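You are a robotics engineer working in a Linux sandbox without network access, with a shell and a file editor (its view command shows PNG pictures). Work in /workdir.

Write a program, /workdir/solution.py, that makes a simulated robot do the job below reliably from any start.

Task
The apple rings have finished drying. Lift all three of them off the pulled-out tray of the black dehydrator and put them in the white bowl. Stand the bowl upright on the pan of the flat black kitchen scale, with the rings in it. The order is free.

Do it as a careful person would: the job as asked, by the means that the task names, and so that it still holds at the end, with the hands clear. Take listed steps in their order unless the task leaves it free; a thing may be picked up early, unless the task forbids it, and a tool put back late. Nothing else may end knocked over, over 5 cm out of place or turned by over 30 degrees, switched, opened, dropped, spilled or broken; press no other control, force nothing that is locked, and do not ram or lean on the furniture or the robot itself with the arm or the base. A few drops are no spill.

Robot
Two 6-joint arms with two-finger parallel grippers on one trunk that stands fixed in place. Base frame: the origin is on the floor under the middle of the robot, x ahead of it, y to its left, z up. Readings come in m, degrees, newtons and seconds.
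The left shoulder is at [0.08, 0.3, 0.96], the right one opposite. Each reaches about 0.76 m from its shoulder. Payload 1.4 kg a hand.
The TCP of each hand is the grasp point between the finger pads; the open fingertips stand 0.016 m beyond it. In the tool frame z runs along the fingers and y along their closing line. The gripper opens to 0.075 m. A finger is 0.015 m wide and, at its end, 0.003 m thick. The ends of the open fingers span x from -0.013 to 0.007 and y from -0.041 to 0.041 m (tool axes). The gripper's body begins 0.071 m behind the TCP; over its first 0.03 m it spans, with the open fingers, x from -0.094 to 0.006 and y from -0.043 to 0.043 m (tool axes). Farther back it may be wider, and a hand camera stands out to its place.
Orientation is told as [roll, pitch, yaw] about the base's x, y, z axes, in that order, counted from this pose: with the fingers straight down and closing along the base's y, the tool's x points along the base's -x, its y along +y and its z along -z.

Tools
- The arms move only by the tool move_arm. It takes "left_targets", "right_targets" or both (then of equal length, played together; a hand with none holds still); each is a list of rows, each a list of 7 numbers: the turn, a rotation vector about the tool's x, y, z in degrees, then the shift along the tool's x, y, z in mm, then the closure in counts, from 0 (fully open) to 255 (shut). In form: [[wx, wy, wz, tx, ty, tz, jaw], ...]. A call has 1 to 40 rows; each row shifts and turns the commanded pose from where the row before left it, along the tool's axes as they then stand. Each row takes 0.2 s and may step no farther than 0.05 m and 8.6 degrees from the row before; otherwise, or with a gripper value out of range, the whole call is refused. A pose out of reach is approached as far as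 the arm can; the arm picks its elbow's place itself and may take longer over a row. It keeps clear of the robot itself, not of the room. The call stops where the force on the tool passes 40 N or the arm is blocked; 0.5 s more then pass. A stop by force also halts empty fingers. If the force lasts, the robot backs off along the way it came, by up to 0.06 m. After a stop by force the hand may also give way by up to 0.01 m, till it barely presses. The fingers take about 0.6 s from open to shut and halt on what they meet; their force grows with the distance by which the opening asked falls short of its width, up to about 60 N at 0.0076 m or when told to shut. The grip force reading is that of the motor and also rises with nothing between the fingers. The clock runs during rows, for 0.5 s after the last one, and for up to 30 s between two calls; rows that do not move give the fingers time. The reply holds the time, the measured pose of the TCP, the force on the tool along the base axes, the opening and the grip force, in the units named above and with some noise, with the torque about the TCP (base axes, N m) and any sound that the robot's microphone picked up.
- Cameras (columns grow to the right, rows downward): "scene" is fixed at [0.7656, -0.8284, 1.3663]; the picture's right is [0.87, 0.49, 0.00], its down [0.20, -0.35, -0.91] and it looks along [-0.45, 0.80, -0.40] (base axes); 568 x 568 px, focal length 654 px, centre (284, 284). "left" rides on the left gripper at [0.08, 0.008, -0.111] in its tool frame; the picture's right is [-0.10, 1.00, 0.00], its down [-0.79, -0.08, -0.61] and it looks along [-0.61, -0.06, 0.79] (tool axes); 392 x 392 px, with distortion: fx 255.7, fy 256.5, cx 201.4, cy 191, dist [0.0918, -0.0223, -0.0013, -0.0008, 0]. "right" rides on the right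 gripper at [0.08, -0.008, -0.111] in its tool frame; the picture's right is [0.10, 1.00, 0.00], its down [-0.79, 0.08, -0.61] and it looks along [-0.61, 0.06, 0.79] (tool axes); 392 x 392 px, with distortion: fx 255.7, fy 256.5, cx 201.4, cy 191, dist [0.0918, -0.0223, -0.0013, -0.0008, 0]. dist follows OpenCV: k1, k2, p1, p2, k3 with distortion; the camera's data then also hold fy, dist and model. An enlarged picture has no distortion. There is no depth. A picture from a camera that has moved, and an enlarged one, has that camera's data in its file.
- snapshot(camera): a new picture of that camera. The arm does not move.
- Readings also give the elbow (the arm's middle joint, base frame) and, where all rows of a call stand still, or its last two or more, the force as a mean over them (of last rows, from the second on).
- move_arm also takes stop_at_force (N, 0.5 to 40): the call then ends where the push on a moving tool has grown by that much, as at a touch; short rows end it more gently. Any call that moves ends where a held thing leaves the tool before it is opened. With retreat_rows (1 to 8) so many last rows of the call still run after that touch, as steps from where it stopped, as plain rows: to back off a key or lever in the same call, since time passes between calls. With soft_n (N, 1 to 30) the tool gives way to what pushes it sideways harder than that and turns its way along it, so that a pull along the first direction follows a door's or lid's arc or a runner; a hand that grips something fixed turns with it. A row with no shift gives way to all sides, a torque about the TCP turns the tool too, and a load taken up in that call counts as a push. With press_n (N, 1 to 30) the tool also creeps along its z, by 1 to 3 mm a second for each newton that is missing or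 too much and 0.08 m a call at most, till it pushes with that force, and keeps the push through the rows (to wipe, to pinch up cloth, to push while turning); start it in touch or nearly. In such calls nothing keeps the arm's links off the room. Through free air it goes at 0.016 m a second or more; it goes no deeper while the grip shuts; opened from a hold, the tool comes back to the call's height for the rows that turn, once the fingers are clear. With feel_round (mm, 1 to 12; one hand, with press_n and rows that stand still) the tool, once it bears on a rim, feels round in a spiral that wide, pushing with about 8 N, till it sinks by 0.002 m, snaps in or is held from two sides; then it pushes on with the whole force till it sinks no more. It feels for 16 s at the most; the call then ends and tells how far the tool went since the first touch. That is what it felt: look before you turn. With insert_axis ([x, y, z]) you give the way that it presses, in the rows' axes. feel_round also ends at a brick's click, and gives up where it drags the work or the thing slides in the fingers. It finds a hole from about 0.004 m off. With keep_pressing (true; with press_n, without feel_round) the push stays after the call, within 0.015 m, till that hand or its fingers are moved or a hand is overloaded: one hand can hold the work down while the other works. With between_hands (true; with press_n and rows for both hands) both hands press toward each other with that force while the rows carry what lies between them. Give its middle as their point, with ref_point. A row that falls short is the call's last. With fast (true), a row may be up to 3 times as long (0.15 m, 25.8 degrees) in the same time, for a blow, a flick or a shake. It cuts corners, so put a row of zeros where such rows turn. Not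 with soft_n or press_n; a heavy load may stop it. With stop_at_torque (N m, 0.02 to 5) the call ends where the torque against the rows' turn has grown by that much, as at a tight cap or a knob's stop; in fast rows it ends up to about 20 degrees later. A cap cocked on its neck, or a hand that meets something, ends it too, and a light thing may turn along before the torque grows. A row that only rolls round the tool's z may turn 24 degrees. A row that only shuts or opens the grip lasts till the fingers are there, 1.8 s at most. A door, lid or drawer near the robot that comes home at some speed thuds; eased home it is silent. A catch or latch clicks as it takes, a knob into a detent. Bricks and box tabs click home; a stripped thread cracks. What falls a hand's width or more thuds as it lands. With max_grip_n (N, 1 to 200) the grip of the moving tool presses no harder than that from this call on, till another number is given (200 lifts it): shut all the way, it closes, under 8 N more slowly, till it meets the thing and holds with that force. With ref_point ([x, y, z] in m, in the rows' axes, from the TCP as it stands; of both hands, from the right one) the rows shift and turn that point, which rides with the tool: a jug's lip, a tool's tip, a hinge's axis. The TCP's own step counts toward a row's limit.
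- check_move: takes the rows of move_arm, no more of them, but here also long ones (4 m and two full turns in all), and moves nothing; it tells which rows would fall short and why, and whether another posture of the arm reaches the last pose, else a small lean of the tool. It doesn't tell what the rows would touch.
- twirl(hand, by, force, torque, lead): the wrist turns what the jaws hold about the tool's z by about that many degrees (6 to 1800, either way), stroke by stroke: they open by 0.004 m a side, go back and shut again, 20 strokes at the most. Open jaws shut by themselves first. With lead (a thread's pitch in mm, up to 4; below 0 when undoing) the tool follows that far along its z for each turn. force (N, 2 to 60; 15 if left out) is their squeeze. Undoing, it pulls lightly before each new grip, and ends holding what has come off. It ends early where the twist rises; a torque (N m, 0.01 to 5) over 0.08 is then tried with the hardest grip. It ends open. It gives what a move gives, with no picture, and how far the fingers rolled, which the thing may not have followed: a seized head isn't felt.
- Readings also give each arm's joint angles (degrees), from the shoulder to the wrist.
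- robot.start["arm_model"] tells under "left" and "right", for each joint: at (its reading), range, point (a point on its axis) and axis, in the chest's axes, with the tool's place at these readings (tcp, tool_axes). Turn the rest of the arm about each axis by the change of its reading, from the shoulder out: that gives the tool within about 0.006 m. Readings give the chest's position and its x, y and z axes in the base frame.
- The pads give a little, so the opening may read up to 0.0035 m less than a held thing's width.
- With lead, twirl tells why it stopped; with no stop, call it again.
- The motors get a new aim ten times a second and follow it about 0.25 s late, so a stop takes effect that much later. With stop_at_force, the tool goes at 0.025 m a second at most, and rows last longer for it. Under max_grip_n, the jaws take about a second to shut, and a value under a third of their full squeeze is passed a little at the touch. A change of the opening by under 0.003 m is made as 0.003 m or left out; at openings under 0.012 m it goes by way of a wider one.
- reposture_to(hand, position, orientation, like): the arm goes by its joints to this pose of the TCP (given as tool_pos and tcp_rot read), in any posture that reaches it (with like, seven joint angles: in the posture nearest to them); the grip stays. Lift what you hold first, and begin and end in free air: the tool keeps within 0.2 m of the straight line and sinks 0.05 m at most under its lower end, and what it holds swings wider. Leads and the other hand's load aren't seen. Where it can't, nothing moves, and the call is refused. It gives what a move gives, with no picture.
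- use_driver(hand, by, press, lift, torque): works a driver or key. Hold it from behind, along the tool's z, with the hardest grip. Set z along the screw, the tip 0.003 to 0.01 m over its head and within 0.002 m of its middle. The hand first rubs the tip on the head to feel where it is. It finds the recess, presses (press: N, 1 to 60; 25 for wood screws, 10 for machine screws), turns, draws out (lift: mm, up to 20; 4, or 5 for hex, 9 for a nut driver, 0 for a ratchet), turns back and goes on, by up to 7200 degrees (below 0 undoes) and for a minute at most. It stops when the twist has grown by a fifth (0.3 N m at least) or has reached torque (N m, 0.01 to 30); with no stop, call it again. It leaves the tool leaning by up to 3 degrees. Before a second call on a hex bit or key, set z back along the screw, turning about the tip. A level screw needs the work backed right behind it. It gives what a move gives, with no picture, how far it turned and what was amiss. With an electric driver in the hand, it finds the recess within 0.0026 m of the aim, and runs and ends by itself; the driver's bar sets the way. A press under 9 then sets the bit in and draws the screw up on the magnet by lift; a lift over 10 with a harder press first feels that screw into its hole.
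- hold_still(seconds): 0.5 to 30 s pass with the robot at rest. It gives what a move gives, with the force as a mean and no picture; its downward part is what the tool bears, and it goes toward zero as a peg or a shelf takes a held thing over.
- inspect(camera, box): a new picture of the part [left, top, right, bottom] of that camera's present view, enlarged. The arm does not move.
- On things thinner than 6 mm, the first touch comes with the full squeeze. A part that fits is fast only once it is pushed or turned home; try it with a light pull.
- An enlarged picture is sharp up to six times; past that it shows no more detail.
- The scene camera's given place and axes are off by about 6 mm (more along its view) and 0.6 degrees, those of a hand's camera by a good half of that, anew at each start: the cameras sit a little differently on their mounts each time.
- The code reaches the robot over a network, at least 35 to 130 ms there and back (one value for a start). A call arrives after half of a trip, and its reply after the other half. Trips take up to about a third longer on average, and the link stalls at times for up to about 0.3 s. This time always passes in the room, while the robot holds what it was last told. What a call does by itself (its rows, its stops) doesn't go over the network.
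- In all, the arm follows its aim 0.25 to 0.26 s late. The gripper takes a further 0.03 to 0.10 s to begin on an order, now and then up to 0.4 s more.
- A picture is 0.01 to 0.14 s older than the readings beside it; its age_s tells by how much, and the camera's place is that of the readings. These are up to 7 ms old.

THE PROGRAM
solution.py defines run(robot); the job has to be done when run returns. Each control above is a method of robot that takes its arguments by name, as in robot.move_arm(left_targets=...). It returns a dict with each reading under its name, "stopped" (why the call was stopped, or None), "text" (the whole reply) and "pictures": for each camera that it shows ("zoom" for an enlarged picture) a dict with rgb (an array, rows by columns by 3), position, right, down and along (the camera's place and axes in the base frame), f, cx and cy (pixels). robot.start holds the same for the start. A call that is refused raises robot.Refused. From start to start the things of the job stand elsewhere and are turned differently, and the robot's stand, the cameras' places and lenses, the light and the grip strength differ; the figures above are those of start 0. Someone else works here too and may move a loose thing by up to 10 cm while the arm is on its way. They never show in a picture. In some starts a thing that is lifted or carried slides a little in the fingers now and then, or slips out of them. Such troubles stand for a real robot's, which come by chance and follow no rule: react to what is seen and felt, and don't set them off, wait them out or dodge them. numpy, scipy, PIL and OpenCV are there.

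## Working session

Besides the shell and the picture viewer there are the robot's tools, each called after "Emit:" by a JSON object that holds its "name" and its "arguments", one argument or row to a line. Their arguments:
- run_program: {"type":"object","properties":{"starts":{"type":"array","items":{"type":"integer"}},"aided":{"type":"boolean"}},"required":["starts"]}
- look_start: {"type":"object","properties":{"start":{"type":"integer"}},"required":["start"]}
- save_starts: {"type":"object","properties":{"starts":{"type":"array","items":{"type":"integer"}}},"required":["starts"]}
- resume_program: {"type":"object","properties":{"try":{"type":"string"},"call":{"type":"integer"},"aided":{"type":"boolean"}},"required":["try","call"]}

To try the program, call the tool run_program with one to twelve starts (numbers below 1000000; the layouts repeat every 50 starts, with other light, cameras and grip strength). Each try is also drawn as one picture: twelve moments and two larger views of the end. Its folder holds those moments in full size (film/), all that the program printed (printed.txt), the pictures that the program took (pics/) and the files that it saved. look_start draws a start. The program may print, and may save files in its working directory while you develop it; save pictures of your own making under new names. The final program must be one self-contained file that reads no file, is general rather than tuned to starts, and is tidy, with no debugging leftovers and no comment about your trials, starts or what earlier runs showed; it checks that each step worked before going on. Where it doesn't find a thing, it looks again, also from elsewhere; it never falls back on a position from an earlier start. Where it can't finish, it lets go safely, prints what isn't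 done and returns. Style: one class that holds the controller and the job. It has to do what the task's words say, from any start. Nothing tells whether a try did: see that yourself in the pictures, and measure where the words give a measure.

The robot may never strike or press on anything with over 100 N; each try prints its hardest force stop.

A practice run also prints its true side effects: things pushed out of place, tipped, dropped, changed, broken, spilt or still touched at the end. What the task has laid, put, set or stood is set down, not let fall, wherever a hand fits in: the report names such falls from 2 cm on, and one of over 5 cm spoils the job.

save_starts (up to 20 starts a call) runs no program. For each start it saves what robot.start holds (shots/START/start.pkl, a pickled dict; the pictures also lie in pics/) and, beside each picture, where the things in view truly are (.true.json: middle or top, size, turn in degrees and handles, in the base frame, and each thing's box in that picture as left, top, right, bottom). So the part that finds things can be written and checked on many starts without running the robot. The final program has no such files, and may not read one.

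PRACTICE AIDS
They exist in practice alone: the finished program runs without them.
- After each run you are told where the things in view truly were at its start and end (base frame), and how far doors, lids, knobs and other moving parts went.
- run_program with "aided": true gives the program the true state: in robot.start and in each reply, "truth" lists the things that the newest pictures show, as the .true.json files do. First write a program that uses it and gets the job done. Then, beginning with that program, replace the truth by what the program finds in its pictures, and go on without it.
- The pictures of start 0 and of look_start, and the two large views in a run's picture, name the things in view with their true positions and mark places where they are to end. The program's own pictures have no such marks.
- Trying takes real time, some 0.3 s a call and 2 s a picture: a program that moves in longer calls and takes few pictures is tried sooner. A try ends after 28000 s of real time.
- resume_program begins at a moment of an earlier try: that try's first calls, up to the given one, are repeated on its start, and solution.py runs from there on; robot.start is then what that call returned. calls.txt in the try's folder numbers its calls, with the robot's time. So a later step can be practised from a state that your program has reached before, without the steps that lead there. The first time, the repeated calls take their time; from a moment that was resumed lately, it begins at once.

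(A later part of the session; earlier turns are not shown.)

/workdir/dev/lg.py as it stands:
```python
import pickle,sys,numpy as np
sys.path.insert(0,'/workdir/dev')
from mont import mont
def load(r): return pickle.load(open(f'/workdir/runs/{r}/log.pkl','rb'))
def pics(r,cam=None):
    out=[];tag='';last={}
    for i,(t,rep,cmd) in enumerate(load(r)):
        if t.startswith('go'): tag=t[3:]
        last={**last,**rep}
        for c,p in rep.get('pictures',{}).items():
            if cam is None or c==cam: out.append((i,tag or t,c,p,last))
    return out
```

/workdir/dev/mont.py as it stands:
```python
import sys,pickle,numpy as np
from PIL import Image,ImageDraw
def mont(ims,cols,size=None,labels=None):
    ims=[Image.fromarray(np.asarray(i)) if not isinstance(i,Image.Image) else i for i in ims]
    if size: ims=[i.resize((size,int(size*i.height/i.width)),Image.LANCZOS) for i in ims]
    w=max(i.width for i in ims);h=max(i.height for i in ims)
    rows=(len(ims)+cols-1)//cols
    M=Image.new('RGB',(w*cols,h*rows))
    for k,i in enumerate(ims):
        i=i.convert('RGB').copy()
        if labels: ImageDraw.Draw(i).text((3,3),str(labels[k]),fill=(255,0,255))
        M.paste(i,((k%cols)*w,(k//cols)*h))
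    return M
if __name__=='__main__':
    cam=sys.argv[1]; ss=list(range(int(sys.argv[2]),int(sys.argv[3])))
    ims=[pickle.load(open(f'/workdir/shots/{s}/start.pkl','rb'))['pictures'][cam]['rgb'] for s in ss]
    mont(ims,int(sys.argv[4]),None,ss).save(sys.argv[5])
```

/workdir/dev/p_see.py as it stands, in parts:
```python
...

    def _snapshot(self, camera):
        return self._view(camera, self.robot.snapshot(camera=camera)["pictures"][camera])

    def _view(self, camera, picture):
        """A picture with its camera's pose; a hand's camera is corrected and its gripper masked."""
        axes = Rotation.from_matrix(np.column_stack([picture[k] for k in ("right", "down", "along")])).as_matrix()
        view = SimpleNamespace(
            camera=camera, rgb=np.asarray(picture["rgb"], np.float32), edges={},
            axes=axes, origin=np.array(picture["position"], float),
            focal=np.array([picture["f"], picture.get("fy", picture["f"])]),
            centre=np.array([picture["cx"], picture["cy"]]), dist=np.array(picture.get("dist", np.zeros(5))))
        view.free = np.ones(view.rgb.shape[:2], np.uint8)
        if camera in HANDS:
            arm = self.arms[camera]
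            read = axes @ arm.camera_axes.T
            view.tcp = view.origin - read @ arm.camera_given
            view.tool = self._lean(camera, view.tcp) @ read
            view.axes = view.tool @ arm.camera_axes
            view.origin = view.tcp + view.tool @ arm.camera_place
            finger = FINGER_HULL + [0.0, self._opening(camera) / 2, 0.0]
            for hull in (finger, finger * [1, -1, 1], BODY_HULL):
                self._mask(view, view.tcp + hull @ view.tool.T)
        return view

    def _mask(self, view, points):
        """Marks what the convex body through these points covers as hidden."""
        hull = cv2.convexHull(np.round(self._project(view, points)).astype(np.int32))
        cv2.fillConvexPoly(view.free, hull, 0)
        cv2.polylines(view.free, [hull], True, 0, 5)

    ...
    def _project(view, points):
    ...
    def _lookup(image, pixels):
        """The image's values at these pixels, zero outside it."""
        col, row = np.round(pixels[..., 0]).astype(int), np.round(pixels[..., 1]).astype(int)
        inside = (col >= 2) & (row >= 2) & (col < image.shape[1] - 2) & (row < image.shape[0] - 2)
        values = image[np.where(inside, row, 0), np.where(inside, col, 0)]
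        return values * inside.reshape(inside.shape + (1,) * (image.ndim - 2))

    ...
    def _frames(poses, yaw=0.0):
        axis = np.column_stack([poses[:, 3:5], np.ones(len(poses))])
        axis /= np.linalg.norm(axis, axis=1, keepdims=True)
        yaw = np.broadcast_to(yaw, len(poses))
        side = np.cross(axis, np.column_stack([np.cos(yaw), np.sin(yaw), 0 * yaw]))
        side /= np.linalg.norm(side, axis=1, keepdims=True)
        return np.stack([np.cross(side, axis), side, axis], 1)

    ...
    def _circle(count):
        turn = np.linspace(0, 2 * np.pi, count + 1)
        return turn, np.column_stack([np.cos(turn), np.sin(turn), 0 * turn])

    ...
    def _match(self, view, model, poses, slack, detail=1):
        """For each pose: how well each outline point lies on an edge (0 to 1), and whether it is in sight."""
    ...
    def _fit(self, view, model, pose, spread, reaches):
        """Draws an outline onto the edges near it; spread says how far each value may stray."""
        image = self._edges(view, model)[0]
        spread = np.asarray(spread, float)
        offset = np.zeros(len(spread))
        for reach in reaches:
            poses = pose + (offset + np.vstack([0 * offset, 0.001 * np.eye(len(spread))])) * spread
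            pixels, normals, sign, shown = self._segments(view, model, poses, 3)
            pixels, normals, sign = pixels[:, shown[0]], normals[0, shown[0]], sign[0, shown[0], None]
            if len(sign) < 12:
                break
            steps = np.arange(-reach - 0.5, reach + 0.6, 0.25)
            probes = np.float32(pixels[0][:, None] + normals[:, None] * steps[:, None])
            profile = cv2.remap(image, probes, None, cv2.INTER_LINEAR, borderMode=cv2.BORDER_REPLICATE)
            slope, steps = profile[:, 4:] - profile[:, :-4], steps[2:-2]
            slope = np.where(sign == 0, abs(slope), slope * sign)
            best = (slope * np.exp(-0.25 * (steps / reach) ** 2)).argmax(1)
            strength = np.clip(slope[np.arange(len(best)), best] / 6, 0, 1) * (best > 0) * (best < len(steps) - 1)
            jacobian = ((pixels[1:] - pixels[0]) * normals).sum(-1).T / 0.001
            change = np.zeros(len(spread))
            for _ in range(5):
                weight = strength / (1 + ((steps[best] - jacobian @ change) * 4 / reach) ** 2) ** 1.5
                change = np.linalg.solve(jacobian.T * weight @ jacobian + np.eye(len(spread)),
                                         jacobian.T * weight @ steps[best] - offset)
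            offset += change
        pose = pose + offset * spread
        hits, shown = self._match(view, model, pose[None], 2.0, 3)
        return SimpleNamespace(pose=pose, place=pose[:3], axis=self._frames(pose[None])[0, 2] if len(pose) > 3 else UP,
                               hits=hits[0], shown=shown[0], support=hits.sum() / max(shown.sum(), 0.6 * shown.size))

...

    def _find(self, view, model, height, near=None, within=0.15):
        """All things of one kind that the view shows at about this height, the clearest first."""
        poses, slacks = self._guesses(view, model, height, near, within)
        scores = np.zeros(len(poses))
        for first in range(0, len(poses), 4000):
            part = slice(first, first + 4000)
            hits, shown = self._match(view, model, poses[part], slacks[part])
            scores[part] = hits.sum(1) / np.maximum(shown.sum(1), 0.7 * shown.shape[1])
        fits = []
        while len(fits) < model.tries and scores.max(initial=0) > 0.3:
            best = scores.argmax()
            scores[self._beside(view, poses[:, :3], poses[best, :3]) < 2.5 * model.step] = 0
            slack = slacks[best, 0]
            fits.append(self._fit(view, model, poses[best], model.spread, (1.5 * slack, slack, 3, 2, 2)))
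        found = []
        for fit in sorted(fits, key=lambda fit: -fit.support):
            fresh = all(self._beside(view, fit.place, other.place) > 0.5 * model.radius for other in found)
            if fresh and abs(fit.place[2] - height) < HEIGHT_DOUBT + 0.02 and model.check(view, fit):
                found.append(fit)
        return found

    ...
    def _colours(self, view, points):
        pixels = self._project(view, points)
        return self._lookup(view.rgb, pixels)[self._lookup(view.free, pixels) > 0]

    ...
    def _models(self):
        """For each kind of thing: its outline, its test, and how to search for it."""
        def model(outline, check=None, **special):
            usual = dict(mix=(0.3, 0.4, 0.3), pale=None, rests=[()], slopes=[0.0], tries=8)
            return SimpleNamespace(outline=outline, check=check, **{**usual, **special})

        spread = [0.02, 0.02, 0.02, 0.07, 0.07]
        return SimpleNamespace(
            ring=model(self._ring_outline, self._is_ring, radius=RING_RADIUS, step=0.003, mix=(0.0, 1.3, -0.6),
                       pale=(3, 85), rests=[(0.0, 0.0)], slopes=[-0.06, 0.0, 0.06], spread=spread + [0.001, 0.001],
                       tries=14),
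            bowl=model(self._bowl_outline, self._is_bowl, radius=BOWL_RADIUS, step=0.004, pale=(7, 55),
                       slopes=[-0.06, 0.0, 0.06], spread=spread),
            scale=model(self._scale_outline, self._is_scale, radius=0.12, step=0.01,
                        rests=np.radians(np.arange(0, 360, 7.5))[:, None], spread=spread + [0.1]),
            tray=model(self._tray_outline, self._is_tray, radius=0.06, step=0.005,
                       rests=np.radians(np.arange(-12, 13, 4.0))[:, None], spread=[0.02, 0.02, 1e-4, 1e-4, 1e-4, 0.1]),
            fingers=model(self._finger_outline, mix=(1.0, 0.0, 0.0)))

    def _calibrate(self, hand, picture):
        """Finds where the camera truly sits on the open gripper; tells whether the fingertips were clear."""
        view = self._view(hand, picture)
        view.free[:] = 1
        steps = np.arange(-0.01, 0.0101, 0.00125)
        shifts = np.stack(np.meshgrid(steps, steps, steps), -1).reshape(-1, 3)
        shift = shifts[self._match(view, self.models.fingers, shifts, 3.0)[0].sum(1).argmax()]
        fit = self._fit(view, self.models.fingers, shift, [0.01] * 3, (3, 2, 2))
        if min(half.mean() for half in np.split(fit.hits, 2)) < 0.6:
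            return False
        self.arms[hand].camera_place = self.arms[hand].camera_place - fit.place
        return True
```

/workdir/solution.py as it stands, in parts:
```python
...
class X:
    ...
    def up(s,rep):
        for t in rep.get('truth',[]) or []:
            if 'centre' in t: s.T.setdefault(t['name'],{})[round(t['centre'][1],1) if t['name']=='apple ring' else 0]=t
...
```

```bash
cd /workdir/dev && cat > p_head.py <<'E'
"""Puts the dried apple rings into the bowl and stands the bowl on the kitchen scale.

Things are found by fitting their outlines to the edges in a picture.  The arms'
readings are some degrees and millimetres off, so every grip and every set-down is
steered by that hand's own camera, which is first calibrated on the fingertips.
Lengths are in metres, angles in degrees, places in the base frame.
"""
from types import SimpleNamespace

import cv2
import numpy as np
from scipy.spatial.transform import Rotation

HANDS = ("left", "right")
UP = np.array([0.0, 0.0, 1.0])
FINGERS_DOWN = np.diag([-1.0, 1.0, -1.0])

# The workplace: the stretch of counter to search, and a height that clears what stands on it.
COUNTER_Z = 0.91
HEIGHT_DOUBT = 0.03
WORK_ZONE = np.array([[0.28, -0.70], [0.85, 0.60]])
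TRAVEL_Z = COUNTER_Z + 0.125

# The things.  A ring's place is the middle of its upper face, the bowl's the middle
# of its foot, the scale's the middle of its top, the tray's its near right corner.
RING_COUNT = 3
RING_RADIUS = 0.032
RING_THICKNESS = 0.006
BOWL_RADIUS = 0.0748
BOWL_WALL = 0.004
BOWL_RIM_Z = 0.067
BOWL_SPHERE_Z = 0.072
BOWL_FOOT_RADIUS = 0.034
BOWL_WALL_SLOPE = 20.0
SCALE_HALF = np.array([0.110, 0.085])
SCALE_CORNER_RADIUS = 0.022
SCALE_HEIGHT = 0.018
SCALE_DISPLAY = np.array([[-0.100, -0.030], [-0.0756, -0.030], [-0.0756, 0.030], [-0.100, 0.030]])
PAN_OFFSET = 0.018
PAN_HALF = 0.07
TRAY_HEIGHT = 0.031
RING_GRIP_N = 4
BOWL_GRIP_N = 35

# The gripper, in tool axes.  Finger points are measured from the finger's inner face.
FULL_OPENING = 0.075
FINGERTIP = np.array([0.004, 0.0, 0.016])
FINGER_OUTLINE = np.array([[0.006, 0.0067, -0.008], [0.005, 0.0036, 0.0145], [0.0053, 0.0023, 0.016],
                           [0.0053, 0.0, 0.016], [-0.0055, -0.001, 0.010], [-0.0142, -0.001, -0.001]])
FINGER_HULL = np.array([[0.007, 0.0, 0.016], [0.007, 0.004, 0.016], [-0.007, 0.0, 0.016], [-0.02, 0.0, 0.0],
                        [-0.09, 0.0, -0.05], [-0.09, 0.02, -0.06], [0.007, 0.0, -0.06], [0.007, 0.026, -0.058]])
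BODY_HULL = np.array([[x, y, z] for x in (-0.094, 0.007) for y in (-0.065, 0.065) for z in (-0.1, -0.05)])
CLEAR_SIGHT = np.array([-0.29, 0.0, 0.957])

# The arms: a posture with the elbow up, and the least bend that the elbow is to keep.
POSTURE = np.array([0.0, 30.0, 0.0, 80.0, 20.0, 90.0, 0.0])
ELBOW, LEAST_ELBOW_BEND = 3, 28.0


E
cat > p_init.py <<'E'
class AppleRingJob:
    """The controller and the job.  A step that goes wrong raises RuntimeError and is tried afresh."""

    def __init__(self, robot):
        self.robot = robot
        self.reading = robot.start
        self.models = self._models()
        self.arms = {hand: self._arm(hand) for hand in HANDS}
        self.bowl = self.scale = None
        self.loose_rings = []
        self.rings_in_bowl = 0

    def _arm(self, hand):
        """One arm's build, and what is known about its state."""
        start = self.robot.start
        model, picture = start["arm_model"][hand], start["pictures"][hand]
        chest, chest_axes = np.array(start["chest position"]), np.array(start["chest axes"])
        place, axes = self._read(hand)
        limits = np.array(model["range"], float)
        limits[ELBOW, 0] = LEAST_ELBOW_BEND
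        camera = axes.T @ (picture["position"] - place)
        return SimpleNamespace(
            angles=np.array(model["at"]), limits=limits, points=chest + model["point"] @ chest_axes,
            directions=model["axis"] @ chest_axes, tcp=chest + model["tcp"] @ chest_axes,
            tool=(model["tool_axes"] @ chest_axes).T, aim=(place, axes), jaw=0, lean=np.eye(3), held=None,
            camera_axes=axes.T @ self._camera_axes(picture), camera_given=camera, camera_place=camera, calibrated=False)

E
cat > p_move.py <<'E'
    # ------------------------------------------------------------------ geometry

    @staticmethod
    def _turn(axis, angle):
        return Rotation.from_euler(axis, angle, degrees=True).as_matrix()

    @staticmethod
    def _angle(rotation):
        return np.degrees(Rotation.from_matrix(rotation).magnitude())

    @staticmethod
    def _gap(one, other):
        """The distance between two places, seen from above."""
        return np.linalg.norm((one - other)[..., :2], axis=-1)

    def _azimuth(self, hand, place):
        x, y, _ = place - self.arms[hand].points[0]
        return np.degrees(np.arctan2(y, x))

    def _outward(self, hand, place):
        return self._turn("z", self._azimuth(hand, place))[:, 0]

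    def _pointing(self, azimuth, tilt):
        """Tool axes with the fingers tilted outward from straight down, and closing across."""
        return self._turn("z", azimuth) @ self._turn("y", -tilt) @ FINGERS_DOWN

    def _reaches(self, hand, place, axes):
        """Whether the joints can put the TCP at this pose."""
        arm = self.arms[hand]
        angles = POSTURE + self._azimuth(hand, place) * np.eye(len(POSTURE))[0]
        for _ in range(25):
            turn, shift, points, directions = np.eye(3), np.zeros(3), [], []
            steps = Rotation.from_rotvec(arm.directions * (angles - arm.angles)[:, None], degrees=True).as_matrix()
            for point, direction, step in zip(arm.points, arm.directions, steps):
                points.append(turn @ point + shift)
                directions.append(turn @ direction)
                turn, shift = turn @ step, shift + turn @ (point - step @ point)
            tcp = turn @ arm.tcp + shift
            miss = np.r_[place - tcp, 0.2 * Rotation.from_matrix(axes @ (turn @ arm.tool).T).as_rotvec()]
            if np.linalg.norm(miss) < 3e-4:
                return True
            jacobian = np.c_[np.cross(directions, tcp - points), 0.2 * np.array(directions)]
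            change = np.linalg.solve(jacobian @ jacobian.T + 1e-4 * np.eye(len(angles)), jacobian @ miss)
            angles = np.clip(angles + np.clip(np.degrees(change), -25, 25), *arm.limits.T)
        return False

    def _at_ease(self, hand, place, axes, sag=0.008):
        """Whether a true pose is in reach with enough to spare for making up the arm's sag."""
        spare = sag * (UP + 0.6 * self._outward(hand, place))
        return self._reaches(hand, place + spare, self._lean(hand, place).T @ axes)

    def _drawn_in(self, hand, place, axes):
        """This place or, where it is out of reach, the nearest one toward the arm that is not."""
        for back in np.arange(0.0, 0.25, 0.003):
            nearer = place - back * self._outward(hand, place)
            if self._reaches(hand, nearer, axes):
                return nearer
        raise RuntimeError(f"the {hand} arm cannot take up a pose")

    # ------------------------------------------------------------------ moving

    def _read(self, hand):
        turn = Rotation.from_euler("xyz", self.reading[hand + "_tcp_rot"], degrees=True)
        return np.array(self.reading[hand + "_tool_pos"]), turn.as_matrix() @ FINGERS_DOWN

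    def _lean(self, hand, place):
        """The turn from the tool's axes as read to its true ones; it goes round with the arm."""
        turn = self._turn("z", self._azimuth(hand, place))
        return turn @ self.arms[hand].lean @ turn.T

    def _pose(self, hand):
        place, axes = self._read(hand)
        return place, self._lean(hand, place) @ axes

    def _opening(self, hand):
        return self.reading[hand + "_grip_width"]

    def _play(self, hand, rows, **options):
        rows = [[*map(float, row), self.arms[hand].jaw] for row in rows]
        for first in range(0, len(rows), 40):
            self.reading = self.robot.move_arm(**{hand + "_targets": rows[first:first + 40]}, **options)
            if self.reading["stopped"]:
                self.arms[hand].aim = self._read(hand)
                raise RuntimeError(f"the {hand} arm stopped: {self.reading['stopped']}")

    def _aim(self, hand, place, axes, pace):
        """Moves the commanded pose along a line to this one, by no more than pace a row."""
        start, start_axes = self.arms[hand].aim
        turn = Rotation.from_matrix(start_axes.T @ axes).as_rotvec(degrees=True)
        count = 1 + int(max(np.linalg.norm(place - start), np.linalg.norm(turn) * 0.005) / pace)
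        passed = start_axes @ Rotation.from_rotvec(np.outer(range(count), turn / count), degrees=True).as_matrix()
        self.arms[hand].aim = place, axes
        self._play(hand, [np.r_[turn, 1000 * (place - start) @ before] / count for before in passed])

    def _go(self, hand, place, axes, within=0.012, pace=0.04):
        """Goes to a true pose, aiming past it by as much as the soft joints trail, until it is there."""
        arm = self.arms[hand]
        axes = self._lean(hand, place).T @ axes
        for _ in range(6):
            now, now_axes = self._read(hand)
            if np.linalg.norm(place - now) < within and self._angle(axes @ now_axes.T) < 1 + 300 * within:
                break
            trail = Rotation.from_matrix(arm.aim[1] @ now_axes.T).as_rotvec(degrees=True)
            aim_axes = Rotation.from_rotvec(np.clip(trail, -8, 8), degrees=True).as_matrix() @ axes
            aim = self._drawn_in(hand, place + np.clip(arm.aim[0] - now, -0.035, 0.035), aim_axes)
            self._aim(hand, aim, aim_axes, pace)

    def _rise(self, hand, height=TRAVEL_Z, pace=0.04):
        place, axes = self._pose(hand)
        if place[2] < height - 0.01:
            self._go(hand, self._drawn_in(hand, np.r_[place[:2], height], axes), axes, pace=pace)

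    def _travel(self, hand, place, axes, within=0.012):
        """Goes up, across over everything on the counter, and down to a pose."""
        if self._gap(place, self._pose(hand)[0]) > 0.03 or self._angle(axes @ self._pose(hand)[1].T) > 20:
            self._rise(hand)
            self._go(hand, self._drawn_in(hand, np.r_[place[:2], max(place[2], TRAVEL_Z)], axes), axes)
        self._go(hand, place, axes, within, pace=0.025)

    def _park(self, hand):
        """Draws the hand back in front of its shoulder, out of the other one's way."""
        place = np.r_[self.arms[hand].points[0, :2] + [0.24, 0.0], TRAVEL_Z + 0.02]
        self._travel(hand, place, self._pointing(0, 15), within=0.03)

    def _grip(self, hand, opening, force=None):
        self.arms[hand].jaw = int(round(255 * (1 - min(opening / FULL_OPENING, 1))))
        self._play(hand, np.zeros((3, 6)), **({"max_grip_n": force} if force else {}))

E
python3 - <<'E'
s=open('/workdir/dev/p_see.py').read()
a=s.index('    def _snapshot'); b=s.index('        view = SimpleNamespace(')
s=s[:a]+'''    def _snapshot(self, camera):
        picture = self.robot.snapshot(camera=camera)["pictures"][camera]
        if camera in HANDS:
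            self._calibrate(camera, picture)
        return self._view(camera, picture)

    @staticmethod
    def _camera_axes(picture):
        return Rotation.from_matrix(np.column_stack([picture[k] for k in ("right", "down", "along")])).as_matrix()

    def _view(self, camera, picture):
        """A picture with its camera's pose; a hand's camera is corrected and its gripper masked."""
        axes = self._camera_axes(picture)
'''+s[b:]
a=s.index('    def _calibrate')
s=s[:a]+'''    def _calibrate(self, hand, picture):
        """Finds where the camera truly sits, once a picture shows both open fingertips clearly."""
        arm = self.arms[hand]
        if arm.calibrated or self._opening(hand) < FULL_OPENING - 0.001:
            return
        view = self._view(hand, picture)
        view.free[:] = 1
        steps = np.arange(-0.01, 0.0101, 0.00125)
        shifts = np.stack(np.meshgrid(steps, steps, steps), -1).reshape(-1, 3)
        shift = shifts[self._match(view, self.models.fingers, shifts, 3.0)[0].sum(1).argmax()]
        fit = self._fit(view, self.models.fingers, shift, [0.01] * 3, (3, 2, 2))
        if min(half.mean() for half in np.split(fit.hits, 2)) > 0.55:
            arm.camera_place, arm.calibrated = arm.camera_given - fit.place, True

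'''
s=s.replace("def _find(self, view, model, height, near=None, within=0.15):\n        \"\"\"All things of one kind that the view shows at about this height, the clearest first.\"\"\"\n","def _find(self, view, model, near=None, within=0.14):\n        \"\"\"All things of one kind that the view shows, anywhere or near a place, the clearest first.\"\"\"\n        height = model.height if near is None else near[2]\n")
s=s.replace("self._is_ring, radius=RING_RADIUS, step=0.003, mix=(0.0, 1.3, -0.6),\n                       pale=(3, 85), rests=[(0.0, 0.0)], slopes=[-0.06, 0.0, 0.06], spread=spread + [0.001, 0.001],\n                       tries=14)","self._is_ring, radius=RING_RADIUS, step=0.003, height=COUNTER_Z + 0.02,\n                       mix=(0.0, 1.3, -0.6), pale=(3, 85), rests=[(0.0, 0.0)], slopes=[-0.06, 0.0, 0.06],\n                       spread=spread + [0.001, 0.001], tries=14)")
s=s.replace("radius=BOWL_RADIUS, step=0.004, pale=(7, 55),\n                       slopes","radius=BOWL_RADIUS, step=0.004, height=COUNTER_Z + 0.005,\n                       pale=(7, 55), slopes")
s=s.replace("radius=0.12, step=0.01,","radius=0.12, step=0.01, height=COUNTER_Z + SCALE_HEIGHT,")
s=s.replace("radius=0.06, step=0.005,","radius=0.06, step=0.005, height=COUNTER_Z + TRAY_HEIGHT,")
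open('/workdir/dev/p_see.py','w').write(s)
E
grep -n "height=" p_see.py
```

```text
294:            ring=model(self._ring_outline, self._is_ring, radius=RING_RADIUS, step=0.003, height=COUNTER_Z + 0.02,
297:            bowl=model(self._bowl_outline, self._is_bowl, radius=BOWL_RADIUS, step=0.004, height=COUNTER_Z + 0.005,
299:            scale=model(self._scale_outline, self._is_scale, radius=0.12, step=0.01, height=COUNTER_Z + SCALE_HEIGHT,
301:            tray=model(self._tray_outline, self._is_tray, radius=0.06, step=0.005, height=COUNTER_Z + TRAY_HEIGHT,
```

```bash
cd /workdir/dev && cat > p_job.py <<'E'
    # ------------------------------------------------------------------ looking

    def _face(self, hand, place, distance):
        """Takes the hand to where its camera sees this place clear of the fingers, as steeply as it can."""
        for tilt in range(10, 46, 5):
            axes = self._pointing(self._azimuth(hand, place), tilt)
            tcp = place - axes @ (self.arms[hand].camera_place + distance * CLEAR_SIGHT)
            tcp[2] = max(tcp[2], TRAVEL_Z)
            if self._at_ease(hand, tcp, axes):
                break
        self._travel(hand, self._drawn_in(hand, tcp, axes), axes)

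    def _see(self, view, model, near=None, within=0.14):
        """Finds things at rest.  They lie level, so a tilt they seem to have corrects the hand's lean."""
        fits = self._find(view, model, near, within)
        if near is not None:
            fits.sort(key=lambda fit: self._gap(fit.place, near))
        if fits and view.camera in HANDS:
            arm = self.arms[view.camera]
            correction = Rotation.from_rotvec(np.cross(fits[0].axis, UP)).as_matrix()
            turn = self._turn("z", self._azimuth(view.camera, view.tcp))
            lean = turn.T @ correction @ turn @ arm.lean
            if self._angle(lean) < 7:
                arm.lean = lean
                view.tool, view.axes = correction @ view.tool, correction @ view.axes
                view.origin = view.tcp + correction @ (view.origin - view.tcp)
                for fit in fits:
                    fit.axis = correction @ fit.axis
                    fit.pose[:5] = *(view.tcp + correction @ (fit.place - view.tcp)), *(fit.axis[:2] / fit.axis[2])
        return fits

    def _lookouts(self, hand, model, hint):
        """Places worth a look: the hint, what the scene camera shows, then all the counter in reach."""
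        if hint is not None:
            yield hint
        for fit in self._find(self._snapshot("scene"), model):
            yield np.r_[fit.place[:2], model.height]
        foot = self.arms[hand].points[0]
        for radius in (0.5, 0.38):
            for azimuth in -np.sign(foot[1]) * np.array([25, 0, 48, -20]):
                yield np.r_[foot[:2] + radius * self._turn("z", azimuth)[:2, 0], model.height]

    def _look_for(self, hand, model, name, hint, distance):
        for place in self._lookouts(hand, model, hint):
            self._face(hand, place + model.middle * UP, distance)
            view = self._snapshot(hand)
            fits = self._see(view, model, place, 0.25)
            if fits:
                fits[0].view = view
                return fits[0]
        raise RuntimeError(f"the {name} is not to be seen")

    def _look_for_bowl(self, hand):
        self.bowl = self._look_for(hand, self.models.bowl, "bowl", self.bowl and self.bowl.place, 0.25)

    def _look_for_scale(self):
        self.scale = self._look_for("right", self.models.scale, "scale", self.scale and self.scale.place, 0.31)

    def _note_rings(self, view, near=None):
        """Brings the list of loose rings up to date for the part of the counter that this view shows."""
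        fits = self._see(view, self.models.ring, near, 0.4)
        found = [fit.place for fit in fits if not self._lies_in_bowl(view, fit.place)]
        hidden = [ring for ring in self.loose_rings
                  if not self._lookup(view.free, self._project(view, ring + 0.04 * self._circle(8)[1])).all()]
        self.loose_rings = found + [ring for ring in hidden if all(self._gap(ring, new) > 0.05 for new in found)]
        return found

    def _lies_in_bowl(self, view, ring):
        around = self._colours(view, ring + 0.042 * self._circle(24)[1])
        if len(around) and np.median(around[:, 1]) < 60:
            return False
        bowls = self._find(view, self.models.bowl, ring - 0.015 * UP, 0.06) or [self.bowl]
        return self._gap(bowls[0].place, ring) < 0.055

    def _look_for_rings(self):
        """Looks from one place after another until a loose ring turns up."""
        for hand in HANDS:
            self._take_over(hand)
            for place in self._lookouts(hand, self.models.ring, None):
                if self._gap(place, self.bowl.place) > 0.055:
                    self._face(hand, place, 0.27)
                    if self._note_rings(self._snapshot(hand)):
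                        return

    def _take_over(self, hand):
        """Clears the other hand out of the way."""
        self._park("left" if hand == "right" else "right")

    # ------------------------------------------------------------------ the rings

    def _ring_grip(self, hand, ring):
        """A pose with the fingertips down on either side of the ring and clear of other things, or None."""
        outline = np.array([[x, side * y, 0.0] for x, y in ((0.0, 0.043), (-0.03, 0.055), (-0.06, 0.06), (-0.14, 0.02))
                            for side in (1, -1)])
        others = [other for other in self.loose_rings if self._gap(other, ring) > 0.04]
        for swing in (0, 15, -15, 30, -30, 45, -45):
            azimuth = self._azimuth(hand, ring) + swing
            gripper = ring + outline @ self._turn("z", azimuth).T
            if self._gap(gripper, self.bowl.place).min() < BOWL_RADIUS + 0.005:
                continue
            if any(self._gap(gripper[:2], other).min() < RING_RADIUS + 0.004 for other in others):
                continue
            for tilt, short in ((38, 0), (42, 0), (45, 0), (48, 0), (48, 0.006)):
                axes = self._pointing(azimuth, tilt)
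                place = ring - RING_THICKNESS * UP - short * self._outward(hand, ring) - axes @ FINGERTIP
                if self._at_ease(hand, place, axes):
                    return place, axes
        return None

    def _ring_drop(self, hand, most_tilt=50):
        """Places for the TCP over the bowl and low inside it, and the tool's axes there; or None."""
        bowl = self.bowl.place
        outward = self._outward(hand, bowl)
        for tilt in range(34, most_tilt + 1, 2):
            axes = self._pointing(self._azimuth(hand, bowl), tilt)
            beyond = min(0.003 + 0.0011 * (tilt - 34), 0.014)
            height = 0.021 + 0.0004 * (tilt - 34) + 0.004 * self.rings_in_bowl
            inside = bowl + beyond * outward + height * UP - axes @ FINGERTIP
            over = bowl - 0.02 * outward + (BOWL_RIM_Z + 0.018) * UP - axes @ FINGERTIP
            if self._at_ease(hand, inside, axes, 0.004) and self._at_ease(hand, over, axes, 0.004):
                return over, inside, axes
        return None

    def _pick_ring(self, hand, ring):
        self._grip(hand, FULL_OPENING)
        self._face(hand, ring, 0.26)
        found = self._note_rings(self._snapshot(hand), ring)
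        if not found:
            self.loose_rings = [other for other in self.loose_rings if other is not ring]
            raise RuntimeError("a ring is no longer where it was seen")
        ring, hover = found[0], 0.05
        for _ in range(6):
            grip = self._ring_grip(hand, ring)
            if grip is None:
                raise RuntimeError(f"the {hand} hand cannot get at a ring")
            place, axes = grip
            if hover == 0:
                break
            self._travel(hand, self._drawn_in(hand, place + hover * UP, axes), axes, within=0.004)
            fits = self._see(self._snapshot(hand), self.models.ring, ring)
            if not fits:
                raise RuntimeError("a ring went out of sight")
            moved = np.linalg.norm(fits[0].place - ring)
            hover = 0.05 if moved > 0.03 else 0.022 if moved > 0.005 or hover > 0.03 else 0
            ring = fits[0].place
            self.loose_rings = [ring] + [other for other in self.loose_rings if self._gap(other, ring) > 0.04]
        else:
            raise RuntimeError("the hand does not come to rest over a ring")
        self._go(hand, place, axes, within=0.0018, pace=0.008)
        self._grip(hand, 0.0, RING_GRIP_N)
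        self.arms[hand].held = SimpleNamespace(name="ring", place=place, axes=axes, width=(0.045, 0.068))
        self._check_hold(hand)
        self._go(hand, self._drawn_in(hand, place + 0.028 * UP, axes), axes, within=0.006, pace=0.01)
        self._check_hold(hand)
        self.loose_rings = self.loose_rings[1:]

    def _check_hold(self, hand):
        held = self.arms[hand].held
        if not held.width[0] < self._opening(hand) < held.width[1]:
            raise RuntimeError(f"the {held.name} is not between the fingers")

    def _put_ring(self, hand):
        """Carries the ring low up to the bowl, lifts it over the rim and lets it go just above the bottom."""
        for _ in range(4):
            drop = self._ring_drop(hand)
            if drop is None:
                raise RuntimeError(f"the {hand} hand cannot reach into the bowl")
            over, inside, axes = drop
            place = self._pose(hand)[0]
            gap = self._gap(place, over)
            if gap > 0.19:
                place = over + (place - over) * 0.16 / gap
                place[2] = max(self._pose(hand)[0][2], over[2] - 0.035)
                self._go(hand, place, self._pointing(self._azimuth(hand, place), 40), pace=0.025)
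            self._rise(hand, over[2] + 0.005, pace=0.02)
            self._go(hand, over, axes, within=0.005, pace=0.025)
            self._check_hold(hand)
            view, expected = self._snapshot(hand), self.bowl.place
            ring = view.tcp + view.tool @ FINGERTIP + 0.035 * self._circle(12)[1]
            self._mask(view, np.vstack([ring - 0.002 * UP, ring + 0.008 * UP]))
            fits = self._see(view, self.models.bowl, expected)
            if fits:
                self.bowl = fits[0]
            else:
                self._look_for_bowl(hand)
            if fits and np.linalg.norm(self.bowl.place - expected) < 0.012:
                break
        else:
            raise RuntimeError("the hand does not come to rest over the bowl")
        over, inside, axes = self._ring_drop(hand) or drop
        self._go(hand, inside, axes, within=0.003, pace=0.01)
        self._check_hold(hand)
        self._grip(hand, self._opening(hand) + 0.008)
        self.arms[hand].held = None
        self.rings_in_bowl += 1
        self._go(hand, inside - 0.085 * axes[:, 2] + 0.012 * UP, axes, pace=0.015)

    # ------------------------------------------------------------------ the bowl

    def _bowl_grip(self, bowl, round_by):
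        """A pose that pinches the rim this far round from its nearest point; farther round reaches farther."""
        turn = self._turn("z", self._azimuth("right", bowl) + round_by)
        along = np.degrees(np.arctan(np.sin(np.radians(BOWL_WALL_SLOPE)) * np.tan(np.radians(round_by))))
        axes = turn @ self._pointing(0, BOWL_WALL_SLOPE) @ self._turn("z", 90) @ self._turn("y", -along)
        return bowl + turn @ [BOWL_WALL - BOWL_RADIUS, 0.0, BOWL_RIM_Z - 0.011], axes

    def _pick_bowl(self, goal, lift):
        """Grips the bowl such that it can be carried to the goal at this height; gives the grip's way round."""
        self._grip("right", 0.045)
        for _ in range(5):
            bowl = self.bowl.place
            way = [np.r_[place[:2], bowl[2] + lift] for place in (bowl, goal)]
            round_by = next((angle for angle in (0, 30, 45, 55, 62) if all(
                self._at_ease("right", *self._bowl_grip(place, angle), sag=0.02) for place in way)), 68)
            place, axes = self._bowl_grip(bowl, round_by)
            self._travel("right", place - 0.03 * axes[:, 2] + 0.025 * UP, axes, within=0.005)
            fits = self._see(self._snapshot("right"), self.models.bowl, bowl)
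            if not fits:
                raise RuntimeError("the bowl went out of sight")
            self.bowl = fits[0]
            if np.linalg.norm(self.bowl.place - bowl) < 0.008:
                break
        else:
            raise RuntimeError("the hand does not come to rest over the bowl's rim")
        place, axes = self._bowl_grip(self.bowl.place, round_by)
        self._go("right", place, axes, within=0.003, pace=0.012)
        self._grip("right", 0.0, BOWL_GRIP_N)
        self.arms["right"].held = SimpleNamespace(name="bowl", place=place, axes=axes, width=(0.0015, 0.012),
                                                  foot=(self.bowl.place - place) @ axes, axis=UP @ axes)
        self._check_hold("right")
        return round_by

    def _hold_bowl_at(self, foot, round_by, within, pace):
        """Moves the held bowl, level, until its foot is at this place."""
        held = self.arms["right"].held
        axes = self._bowl_grip(foot, round_by)[1]
        axes = Rotation.from_rotvec(np.cross(axes @ held.axis, UP)).as_matrix() @ axes
        self._go("right", foot - axes @ held.foot, axes, within, pace)
        self._check_hold("right")

    def _watch_bowl(self):
        """Sees how the bowl now sits in the fingers; gives the view, with the bowl masked."""
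        view, held = self._snapshot("right"), self.arms["right"].held
        fits = self._find(view, self.models.bowl, view.tcp + view.tool @ held.foot, 0.04)
        if not fits:
            raise RuntimeError("the bowl does not sit well in the fingers")
        held.foot, held.axis = (fits[0].place - view.tcp) @ view.tool, fits[0].axis @ view.tool
        circle = self._circle(24)[1]
        shell = np.vstack([radius * circle + z * UP for radius, z in ((0.036, 0), (0.058, 0.024), (0.071, 0.046),
                                                                      (0.077, 0.07))])
        self._mask(view, fits[0].place + shell @ self._frames(fits[0].pose[None])[0])
        return view

    def _carry_bowl(self, goal, lift, recheck=None):
        """Takes the bowl to the goal, this high over where it stands; recheck may amend the goal from a view."""
        round_by = self._pick_bowl(goal, lift)
        start = self.bowl.place
        height = start[2] + lift
        self._hold_bowl_at(np.r_[start[:2], height], round_by, 0.005, 0.008)
        self._watch_bowl()
        self._hold_bowl_at(np.r_[start[:2], height], round_by, 0.005, 0.008)
        self._hold_bowl_at(np.r_[goal[:2], height], round_by, 0.005, 0.015)
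        view = self._watch_bowl()
        if recheck:
            goal = recheck(view)
            self._hold_bowl_at(np.r_[goal[:2], height], round_by, 0.005, 0.015)
        self._hold_bowl_at(goal, round_by, 0.002, 0.005)
        self._grip("right", 0.035)
        self.arms["right"].held = None
        place, axes = self._pose("right")
        self._go("right", place - 0.035 * axes[:, 2] + 0.025 * UP, axes, pace=0.012)
        self._grip("right", FULL_OPENING)
        self.bowl.pose[:3] = goal
        self._look_for_bowl("right")

    def _loading_place(self):
        """The free spot on the counter between tray and scale that is nearest to the left arm."""
        self._look_for_scale()
        self._look_for_bowl("right")
        ring = min(self.loose_rings, key=lambda place: self._gap(place, self.bowl.place))
        for share in (0.5, 0.3, 0.7):
            guess = share * ring + (1 - share) * self.bowl.place - [0.04, 0.0, 0.0]
            self._face("right", guess, 0.29)
            view = self._snapshot("right")
            self.bowl = (self._see(view, self.models.bowl, self.bowl.place, 0.05) or [self.bowl])[0]
            corners = self._find(view, self.models.tray, guess, 0.2)
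            if corners:
                break
        else:
            raise RuntimeError("the tray's corner is not to be seen")
        sight = corners[0].place - view.origin
        corner = view.origin + sight * (self.bowl.place[2] + TRAY_HEIGHT - view.origin[2]) / sight[2]
        steps = np.arange(-0.25, 0.25, 0.003)
        spots = np.stack(np.meshgrid(corner[0] + steps, corner[1] + steps, self.bowl.place[2]), -1).reshape(-1, 3)
        tray_axes, scale_axes = (self._turn("z", np.degrees(fit.pose[5]))[:, :2] for fit in (corners[0], self.scale))
        off_tray = np.linalg.norm(np.minimum((spots - corner) @ tray_axes, 0), axis=1)
        off_scale = np.linalg.norm(np.maximum(abs((spots - self.scale.place) @ scale_axes) - SCALE_HALF, 0), axis=1)
        counter_from = self.scale.place[0] - SCALE_HALF @ abs(scale_axes[0])
        free = (off_tray > 0.078) & (off_scale > 0.07) & (spots[:, 1] < corner[1])
        free &= spots[:, 0] > counter_from + BOWL_FOOT_RADIUS
        for ring in self.loose_rings:
            free &= self._gap(spots, ring) > 0.14
        if not free.any():
            raise RuntimeError("there is no room for the bowl by the tray")
        return min(spots[free], key=lambda spot: self._gap(spot, self.arms["left"].points[0]))

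    def _bring_bowl(self):
        """Stands the bowl where the left hand reaches into it with ease, unless it is about there already."""
        self._take_over("right")
        spot = self._loading_place()
        foot = self.arms["left"].points[0]
        if self._gap(spot, foot) < self._gap(self.bowl.place, foot) - 0.012:
            self._carry_bowl(spot, 0.015)
        self.bowl_brought_to = self.bowl.place

    def _pan(self):
        return self.scale.place + PAN_OFFSET * self._turn("z", np.degrees(self.scale.pose[5]))[:, 0]

    def _bowl_on_pan(self):
        return (self.scale is not None and self.bowl.axis[2] > 0.99
                and self._gap(self.bowl.place, self._pan()) < PAN_HALF - BOWL_FOOT_RADIUS - 0.011)

    def _pan_beneath(self, view):
        """The pan's middle, as a view past the held bowl shows it."""
        fit = self._fit(view, self.models.scale, self.scale.pose, self.models.scale.spread, (30, 20, 10, 5, 3, 2))
        self.beneath = fit
        return self._pan()

    def _weigh_bowl(self):
        self._take_over("right")
        self._look_for_scale()
        self._look_for_bowl("right")
        if not self._bowl_on_pan():
            pan = self._pan()
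            self._carry_bowl(np.r_[pan[:2], self.bowl.place[2] + SCALE_HEIGHT], SCALE_HEIGHT + 0.016, self._pan_beneath)
            self._look_for_scale()

    # ------------------------------------------------------------------ the job

    def _advance(self):
        """Does the next thing that is still to be done; tells whether there was one."""
        if self.bowl is None:
            self._take_over("right")
            self._look_for_bowl("right")
        if self.rings_in_bowl < RING_COUNT and not self.loose_rings:
            self._look_for_rings()
        for hand in HANDS[::-1] if self._bowl_on_pan() else HANDS:
            rings = [ring for ring in self.loose_rings if self._ring_grip(hand, ring)]
            brought = self.bowl_brought_to is not None and self._gap(self.bowl.place, self.bowl_brought_to) < 0.03
            if rings and hand == "left" and not brought and not self._ring_drop(hand, most_tilt=42):
                self._bring_bowl()
                return True
            if rings and self._ring_drop(hand):
                self._take_over(hand)
                if self.bowl.view.camera != hand:
                    self._look_for_bowl(hand)
                    return True
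                self._pick_ring(hand, min(rings, key=lambda ring: self._gap(ring, self.bowl.place)))
                self._put_ring(hand)
                return True
        if not self._bowl_on_pan():
            self._weigh_bowl()
            return True
        return False

    def _let_go(self, hand):
        """Puts back what the hand still holds, and lifts it clear."""
        arm = self.arms[hand]
        held, arm.held = arm.held, None
        if held and self._opening(hand) > 0.0015:
            place, axes = self._pose(hand)
            if self._gap(place, held.place) > 0.02:
                self._rise(hand, held.place[2] + (0.035 if held.name == "bowl" else 0.08), pace=0.01)
                above = np.r_[held.place[:2], self._pose(hand)[0][2]]
                self._go(hand, self._drawn_in(hand, above, held.axes), held.axes, pace=0.015)
            self._go(hand, held.place, held.axes, within=0.003, pace=0.008)
            self._grip(hand, self._opening(hand) + 0.03)
        self._rise(hand, pace=0.02)
        if arm.jaw:
            self._grip(hand, FULL_OPENING)

    def _clear_hands(self):
        for hand in HANDS:
            try:
                self._let_go(hand)
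                self._park(hand)
            except (RuntimeError, self.robot.Refused) as setback:
                print(f"While drawing back: {setback}.")

    def run(self):
        for hand in HANDS:
            self._calibrate(hand, self.robot.start["pictures"][hand])
        self._clear_hands()
        for _ in range(24):
            try:
                if not self._advance():
                    break
            except (RuntimeError, self.robot.Refused) as setback:
                print(f"Trying again, as {setback}.")
                self._clear_hands()
        self._clear_hands()
        print(self.rings_in_bowl, self._bowl_on_pan())


def run(robot):
    AppleRingJob(robot).run()
E
python3 - <<'E'
s=open('/workdir/dev/p_see.py').read()
s=s.replace("rests=[()], slopes=[0.0], tries=8)","rests=[()], slopes=[0.0], tries=8, middle=0.0)")
s=s.replace("pale=(7, 55), slopes","middle=0.045, pale=(7, 55), slopes")
s=s.replace("hits=hits[0], shown=shown[0], support=hits.sum() / max(shown.sum(), 0.6 * shown.size))","view=view, hits=hits[0], shown=shown[0],\n                               support=hits.sum() / max(shown.sum(), 0.6 * shown.size))")
open('/workdir/dev/p_see.py','w').write(s)
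s=open('/workdir/dev/p_job.py').read()
s=s.replace("                fits[0].view = view\n","")
open('/workdir/dev/p_job.py','w').write(s)
s=open('/workdir/dev/p_init.py').read()
s=s.replace("self.bowl = self.scale = None","self.bowl = self.scale = self.bowl_brought_to = None")
open('/workdir/dev/p_init.py','w').write(s)
h=open('/workdir/dev/p_head.py').read()
h=h.replace("TRAY_HEIGHT = 0.031","TRAY_HEIGHT = 0.011")
open('/workdir/dev/p_head.py','w').write(h)
E
cat > tail_dev.py <<'E'


import pickle, sys, time, traceback
np.set_printoptions(precision=1, suppress=True, linewidth=200)
class Spy:
    def __init__(s, r):
        s.r = r; s.start = r.start; s.Refused = r.Refused; s.n = 0; s.truth = r.start.get('truth') or []; s.npic = 0
    def __getattr__(s, k):
        f = getattr(s.r, k)
        def g(**kw):
            rep = f(**kw); s.n += 1
            if rep.get('pictures'): s.truth = rep.get('truth') or []; s.npic += 1
            if rep.get('stopped') or 'ound' in rep.get('text', '').replace('round', ''): TR.write('      TEXT %s\n' % rep['text'].replace('\n', ' | ')[:900])
            return rep
        return g
TR = open('trace.txt', 'w')
class Dev(AppleRingJob):
    def __init__(s, r):
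        s.finds = []; s.depth = 0; s.moves = []
        super().__init__(r)
    def say(s, *a): TR.write('%d t%.0f %s' % (s.robot.n, s.reading['time'], ' ' * s.depth) + ' '.join(str(x) for x in a) + '\n'); TR.flush()
    def _go(s, hand, place, axes, within=0.012, pace=0.04):
        n = s.robot.n
        try: super()._go(hand, place, axes, within, pace)
        finally:
            p, R = s._pose(hand)
            if s.robot.n > n: s.say('go', hand[0], place * 1000, 'tilt%.0f' % np.degrees(np.arccos(-axes[2, 2])), 'n%d' % (s.robot.n - n), 'err', (p - place) * 1000, '%.1fdeg' % s._angle(R @ axes.T), 'trail', (s.arms[hand].aim[0] - p) * 1000, 'w%.1f' % (s._opening(hand) * 1000))
    def _play(s, hand, rows, **o):
        try: super()._play(hand, rows, **o)
        finally: s.moves.append((s.robot.n, hand, s.arms[hand].aim, {k: v for k, v in s.reading.items() if k.startswith(hand) or k in ('time', 'stopped')}))
    def _grip(s, hand, opening, force=None):
        if force and LOOK: s._extra(hand)
        super()._grip(hand, opening, force); s.say('grip', hand[0], round(opening * 1000), '-> w%.1f F%.1f' % (s._opening(hand) * 1000, s.reading[hand + '_gripper_force']))
    def _extra(s, hand):
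        v = s._snapshot(hand); s._keep(v, 'none', None, 0, [])
    def _keep(s, view, name, near, within, fits):
        d = {k: (v.astype(np.uint8) if k == 'rgb' else np.copy(v) if isinstance(v, np.ndarray) else v) for k, v in vars(view).items() if k != 'edges'}
        s.finds.append(dict(n=s.robot.n, view=d, model=name, near=None if near is None else near.copy(), within=within, truth=s.robot.truth, fits=[(f.pose.copy(), f.support) for f in fits]))
    def _find(s, view, model, near=None, within=0.14):
        fits = super()._find(view, model, near, within); name = [k for k, v in vars(s.models).items() if v is model][0]
        s._keep(view, name, near, within, fits)
        tn = dict(ring='apple ring', bowl='used dish', scale='kitchen scale').get(name); dz = dict(ring=.003, bowl=-.034, scale=.009).get(name, 0)
        C = np.array([t['centre'] for t in s.robot.truth if t['name'] == tn and 'centre' in t]).reshape(-1, 3) + [0, 0, dz]
        s.say('FIND', view.camera[0], name, *['%s s%.2f tilt%s' % (f.place * 1000, f.support, np.degrees(f.axis[:2])) + (' e%s;' % ((f.place - C[np.linalg.norm(C - f.place, axis=1).argmin()]) * 1000) if len(C) else ';') for f in fits],
              *[('true', t['centre'], t.get('tilt')) for t in s.robot.truth if t['name'] == tn and 'centre' in t and (t.get('tilt') or not fits)])
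        return fits
    def _pan_beneath(s, view):
        s._keep(view, 'scale', s.scale.place, .14, []); s.finds[-1]['prior'] = s.scale.pose.copy()
        r = super()._pan_beneath(view); s.say('beneath', r * 1000); return r
def _traced(name):
    def f(s, *a, **k):
        s.say(name.upper(), *[x for x in a if isinstance(x, str)]); s.depth += 1
        try: return getattr(AppleRingJob, name)(s, *a, **k)
        except RuntimeError as e: s.say('!!', e); raise
        finally: s.depth -= 1
    setattr(Dev, name, f)
for _n in ('_pick_ring', '_put_ring', '_bring_bowl', '_weigh_bowl', '_carry_bowl', '_clear_hands', '_look_for_rings'): _traced(_n)
LOOK = True
def run(robot):
    j = Dev(Spy(robot))
    try: j.run()
    finally:
        print('calls', j.robot.n, 'pics', j.robot.npic, 't', j.reading['time'], 'cal', [a.calibrated for a in j.arms.values()])
        pickle.dump(dict(finds=j.finds, moves=j.moves), open('log.pkl', 'wb')); TR.close()
E
cat > mk.sh <<'E'
#!/bin/bash
cd /workdir/dev
cat p_head.py p_init.py p_move.py p_see.py p_job.py > final.py
if [ "$1" = final ]; then cp final.py ../solution.py; else cat final.py tail_dev.py > ../solution.py; fi
python3 -m py_compile ../solution.py && rm -rf ../__pycache__
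E
chmod +x mk.sh; ./mk.sh
cat > /tmp/t.py <<'E'
import sys,time; sys.path.insert(0,'/workdir/dev')
from lg import *; from final import *
np.set_printoptions(precision=1,suppress=True,linewidth=170)
st=load('004_start0')[0][1]; J=AppleRingJob(SimpleNamespace(start=st))
t=time.time()
for tilt in (20,30,40,45,50):
    print(tilt,[max([r for r in np.arange(.3,.7,.005) if J._reaches('left',np.array([.06+r,.3,z]),J._pointing(0,tilt))]).round(3).item() for z in (.945,1.0,1.04)],end='; ')
print(time.time()-t)
for a in (0,30,45,55,62,68):
    print(a,[max([r for r in np.arange(.3,.7,.005) if J._at_ease('right',*J._bowl_grip(np.array([.06+r,-.3,z]),a),sag=.02)]).round(3).item() for z in (.925,.944)],end='; ')
J.bowl=SimpleNamespace(place=None)
print()
for r in (.52,.55,.57,.58,.59,.6,.61,.62,.63):
    J.bowl.place=np.array([.06+r,.3,.91]); d=J._ring_drop('left'); print(r,d and round(np.degrees(np.arccos(-d[2][2,2]))),end='; ')
print()
for s in (0,3,10,13,19,12):
    L=load(f'004_start{s}'); st=L[0][1]; J=AppleRingJob(SimpleNamespace(start=st)); [J._calibrate(h,st['pictures'][h]) for h in HANDS]
    tr=[t for t in L[0][1]['truth'] if 'drying' in t['name']][0]['centre']; c=np.array([tr[0]-.192,tr[1]-.196,.921])
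    for i,tag,cam,p,last in pics(f'004_start{s}','right'):
        if tag in('lookb','lookb2','corner'):
            J.reading=last; v=J._view(cam,p); b=J._see(v,J.models.bowl); F=J._find(v,J.models.tray,c,.2)
            o=''
            if b:
                B=[t['centre'] for t in last['truth'] if t['name']=='used dish' and 'centre' in t][0]
                for f in F:
                    d=f.place-v.origin; q=v.origin+d*(b[0].place[2]+.011-v.origin[2])/d[2]
                    o+=' %s yaw%.0f s%.2f'%(((q-b[0].place)-(c-B))[:2]*1000,np.degrees(f.pose[5]),f.support)
            print(s,tag,len(b),len(F),o)
E
python3 /tmp/t.py
```

```text
20 [0.52, 0.485, 0.46]; 30 [0.565, 0.535, 0.505]; 40 [0.61, 0.585, 0.56]; 45 [0.635, 0.61, 0.585]; 50 [0.655, 0.63, 0.61]; 2.095374822616577
0 [0.595, 0.58]; 30 [0.57, 0.555]; 45 [0.57, 0.555]; 55 [0.58, 0.565]; 62 [0.595, 0.58]; 68 [0.615, 0.605]; 
0.52 34; 0.55 34; 0.57 34; 0.58 36; 0.59 38; 0.6 40; 0.61 42; 0.62 44; 0.63 48; 
0 lookb 1 2  [5.3 0.8] yaw1 s0.82 [23.2 78. ] yaw1 s0.71
0 lookb2 1 1  [181.3  65.4] yaw-1 s0.68
0 corner 1 3  [13.8 19.5] yaw1 s0.81 [188.2  21.7] yaw1 s0.80 [22.4 78.4] yaw0 s0.69
3 lookb 1 2  [175.8 -16.5] yaw3 s0.67 [151.5  28.3] yaw8 s0.66
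3 lookb2 1 1  [24.2 69.9] yaw1 s0.70
3 corner 0 5 
10 lookb 1 2  [188.6 -30.4] yaw-2 s0.70 [ 9.3 34.7] yaw-2 s0.70
10 lookb2 1 0 
10 corner 1 3  [ 9.2 20.2] yaw-2 s0.76 [192.4  13.5] yaw-1 s0.76 [29.5 78.3] yaw-2 s0.70
13 lookb 1 1  [120.  132.5] yaw4 s0.71
13 lookb2 1 0 
13 corner 1 2  [19.9 15.1] yaw4 s0.87 [-16.4  12.8] yaw4 s0.79
19 lookb 1 3  [5.2 0.9] yaw1 s0.76 [24.1 78.6] yaw0 s0.71 [138.3  28.8] yaw1 s0.69
19 lookb2 1 0 
19 corner 1 2  [5.3 0.4] yaw1 s0.89 [188.8  19.7] yaw1 s0.68
12 lookb 1 2  [18.6 19.3] yaw3 s0.74 [213.  -21.6] yaw0 s0.66
12 lookb2 1 0 
12 corner 1 3  [ 5.2 22.1] yaw0 s0.85 [194.2 -16.3] yaw0 s0.80 [142.6  26. ] yaw-0 s0.70
```

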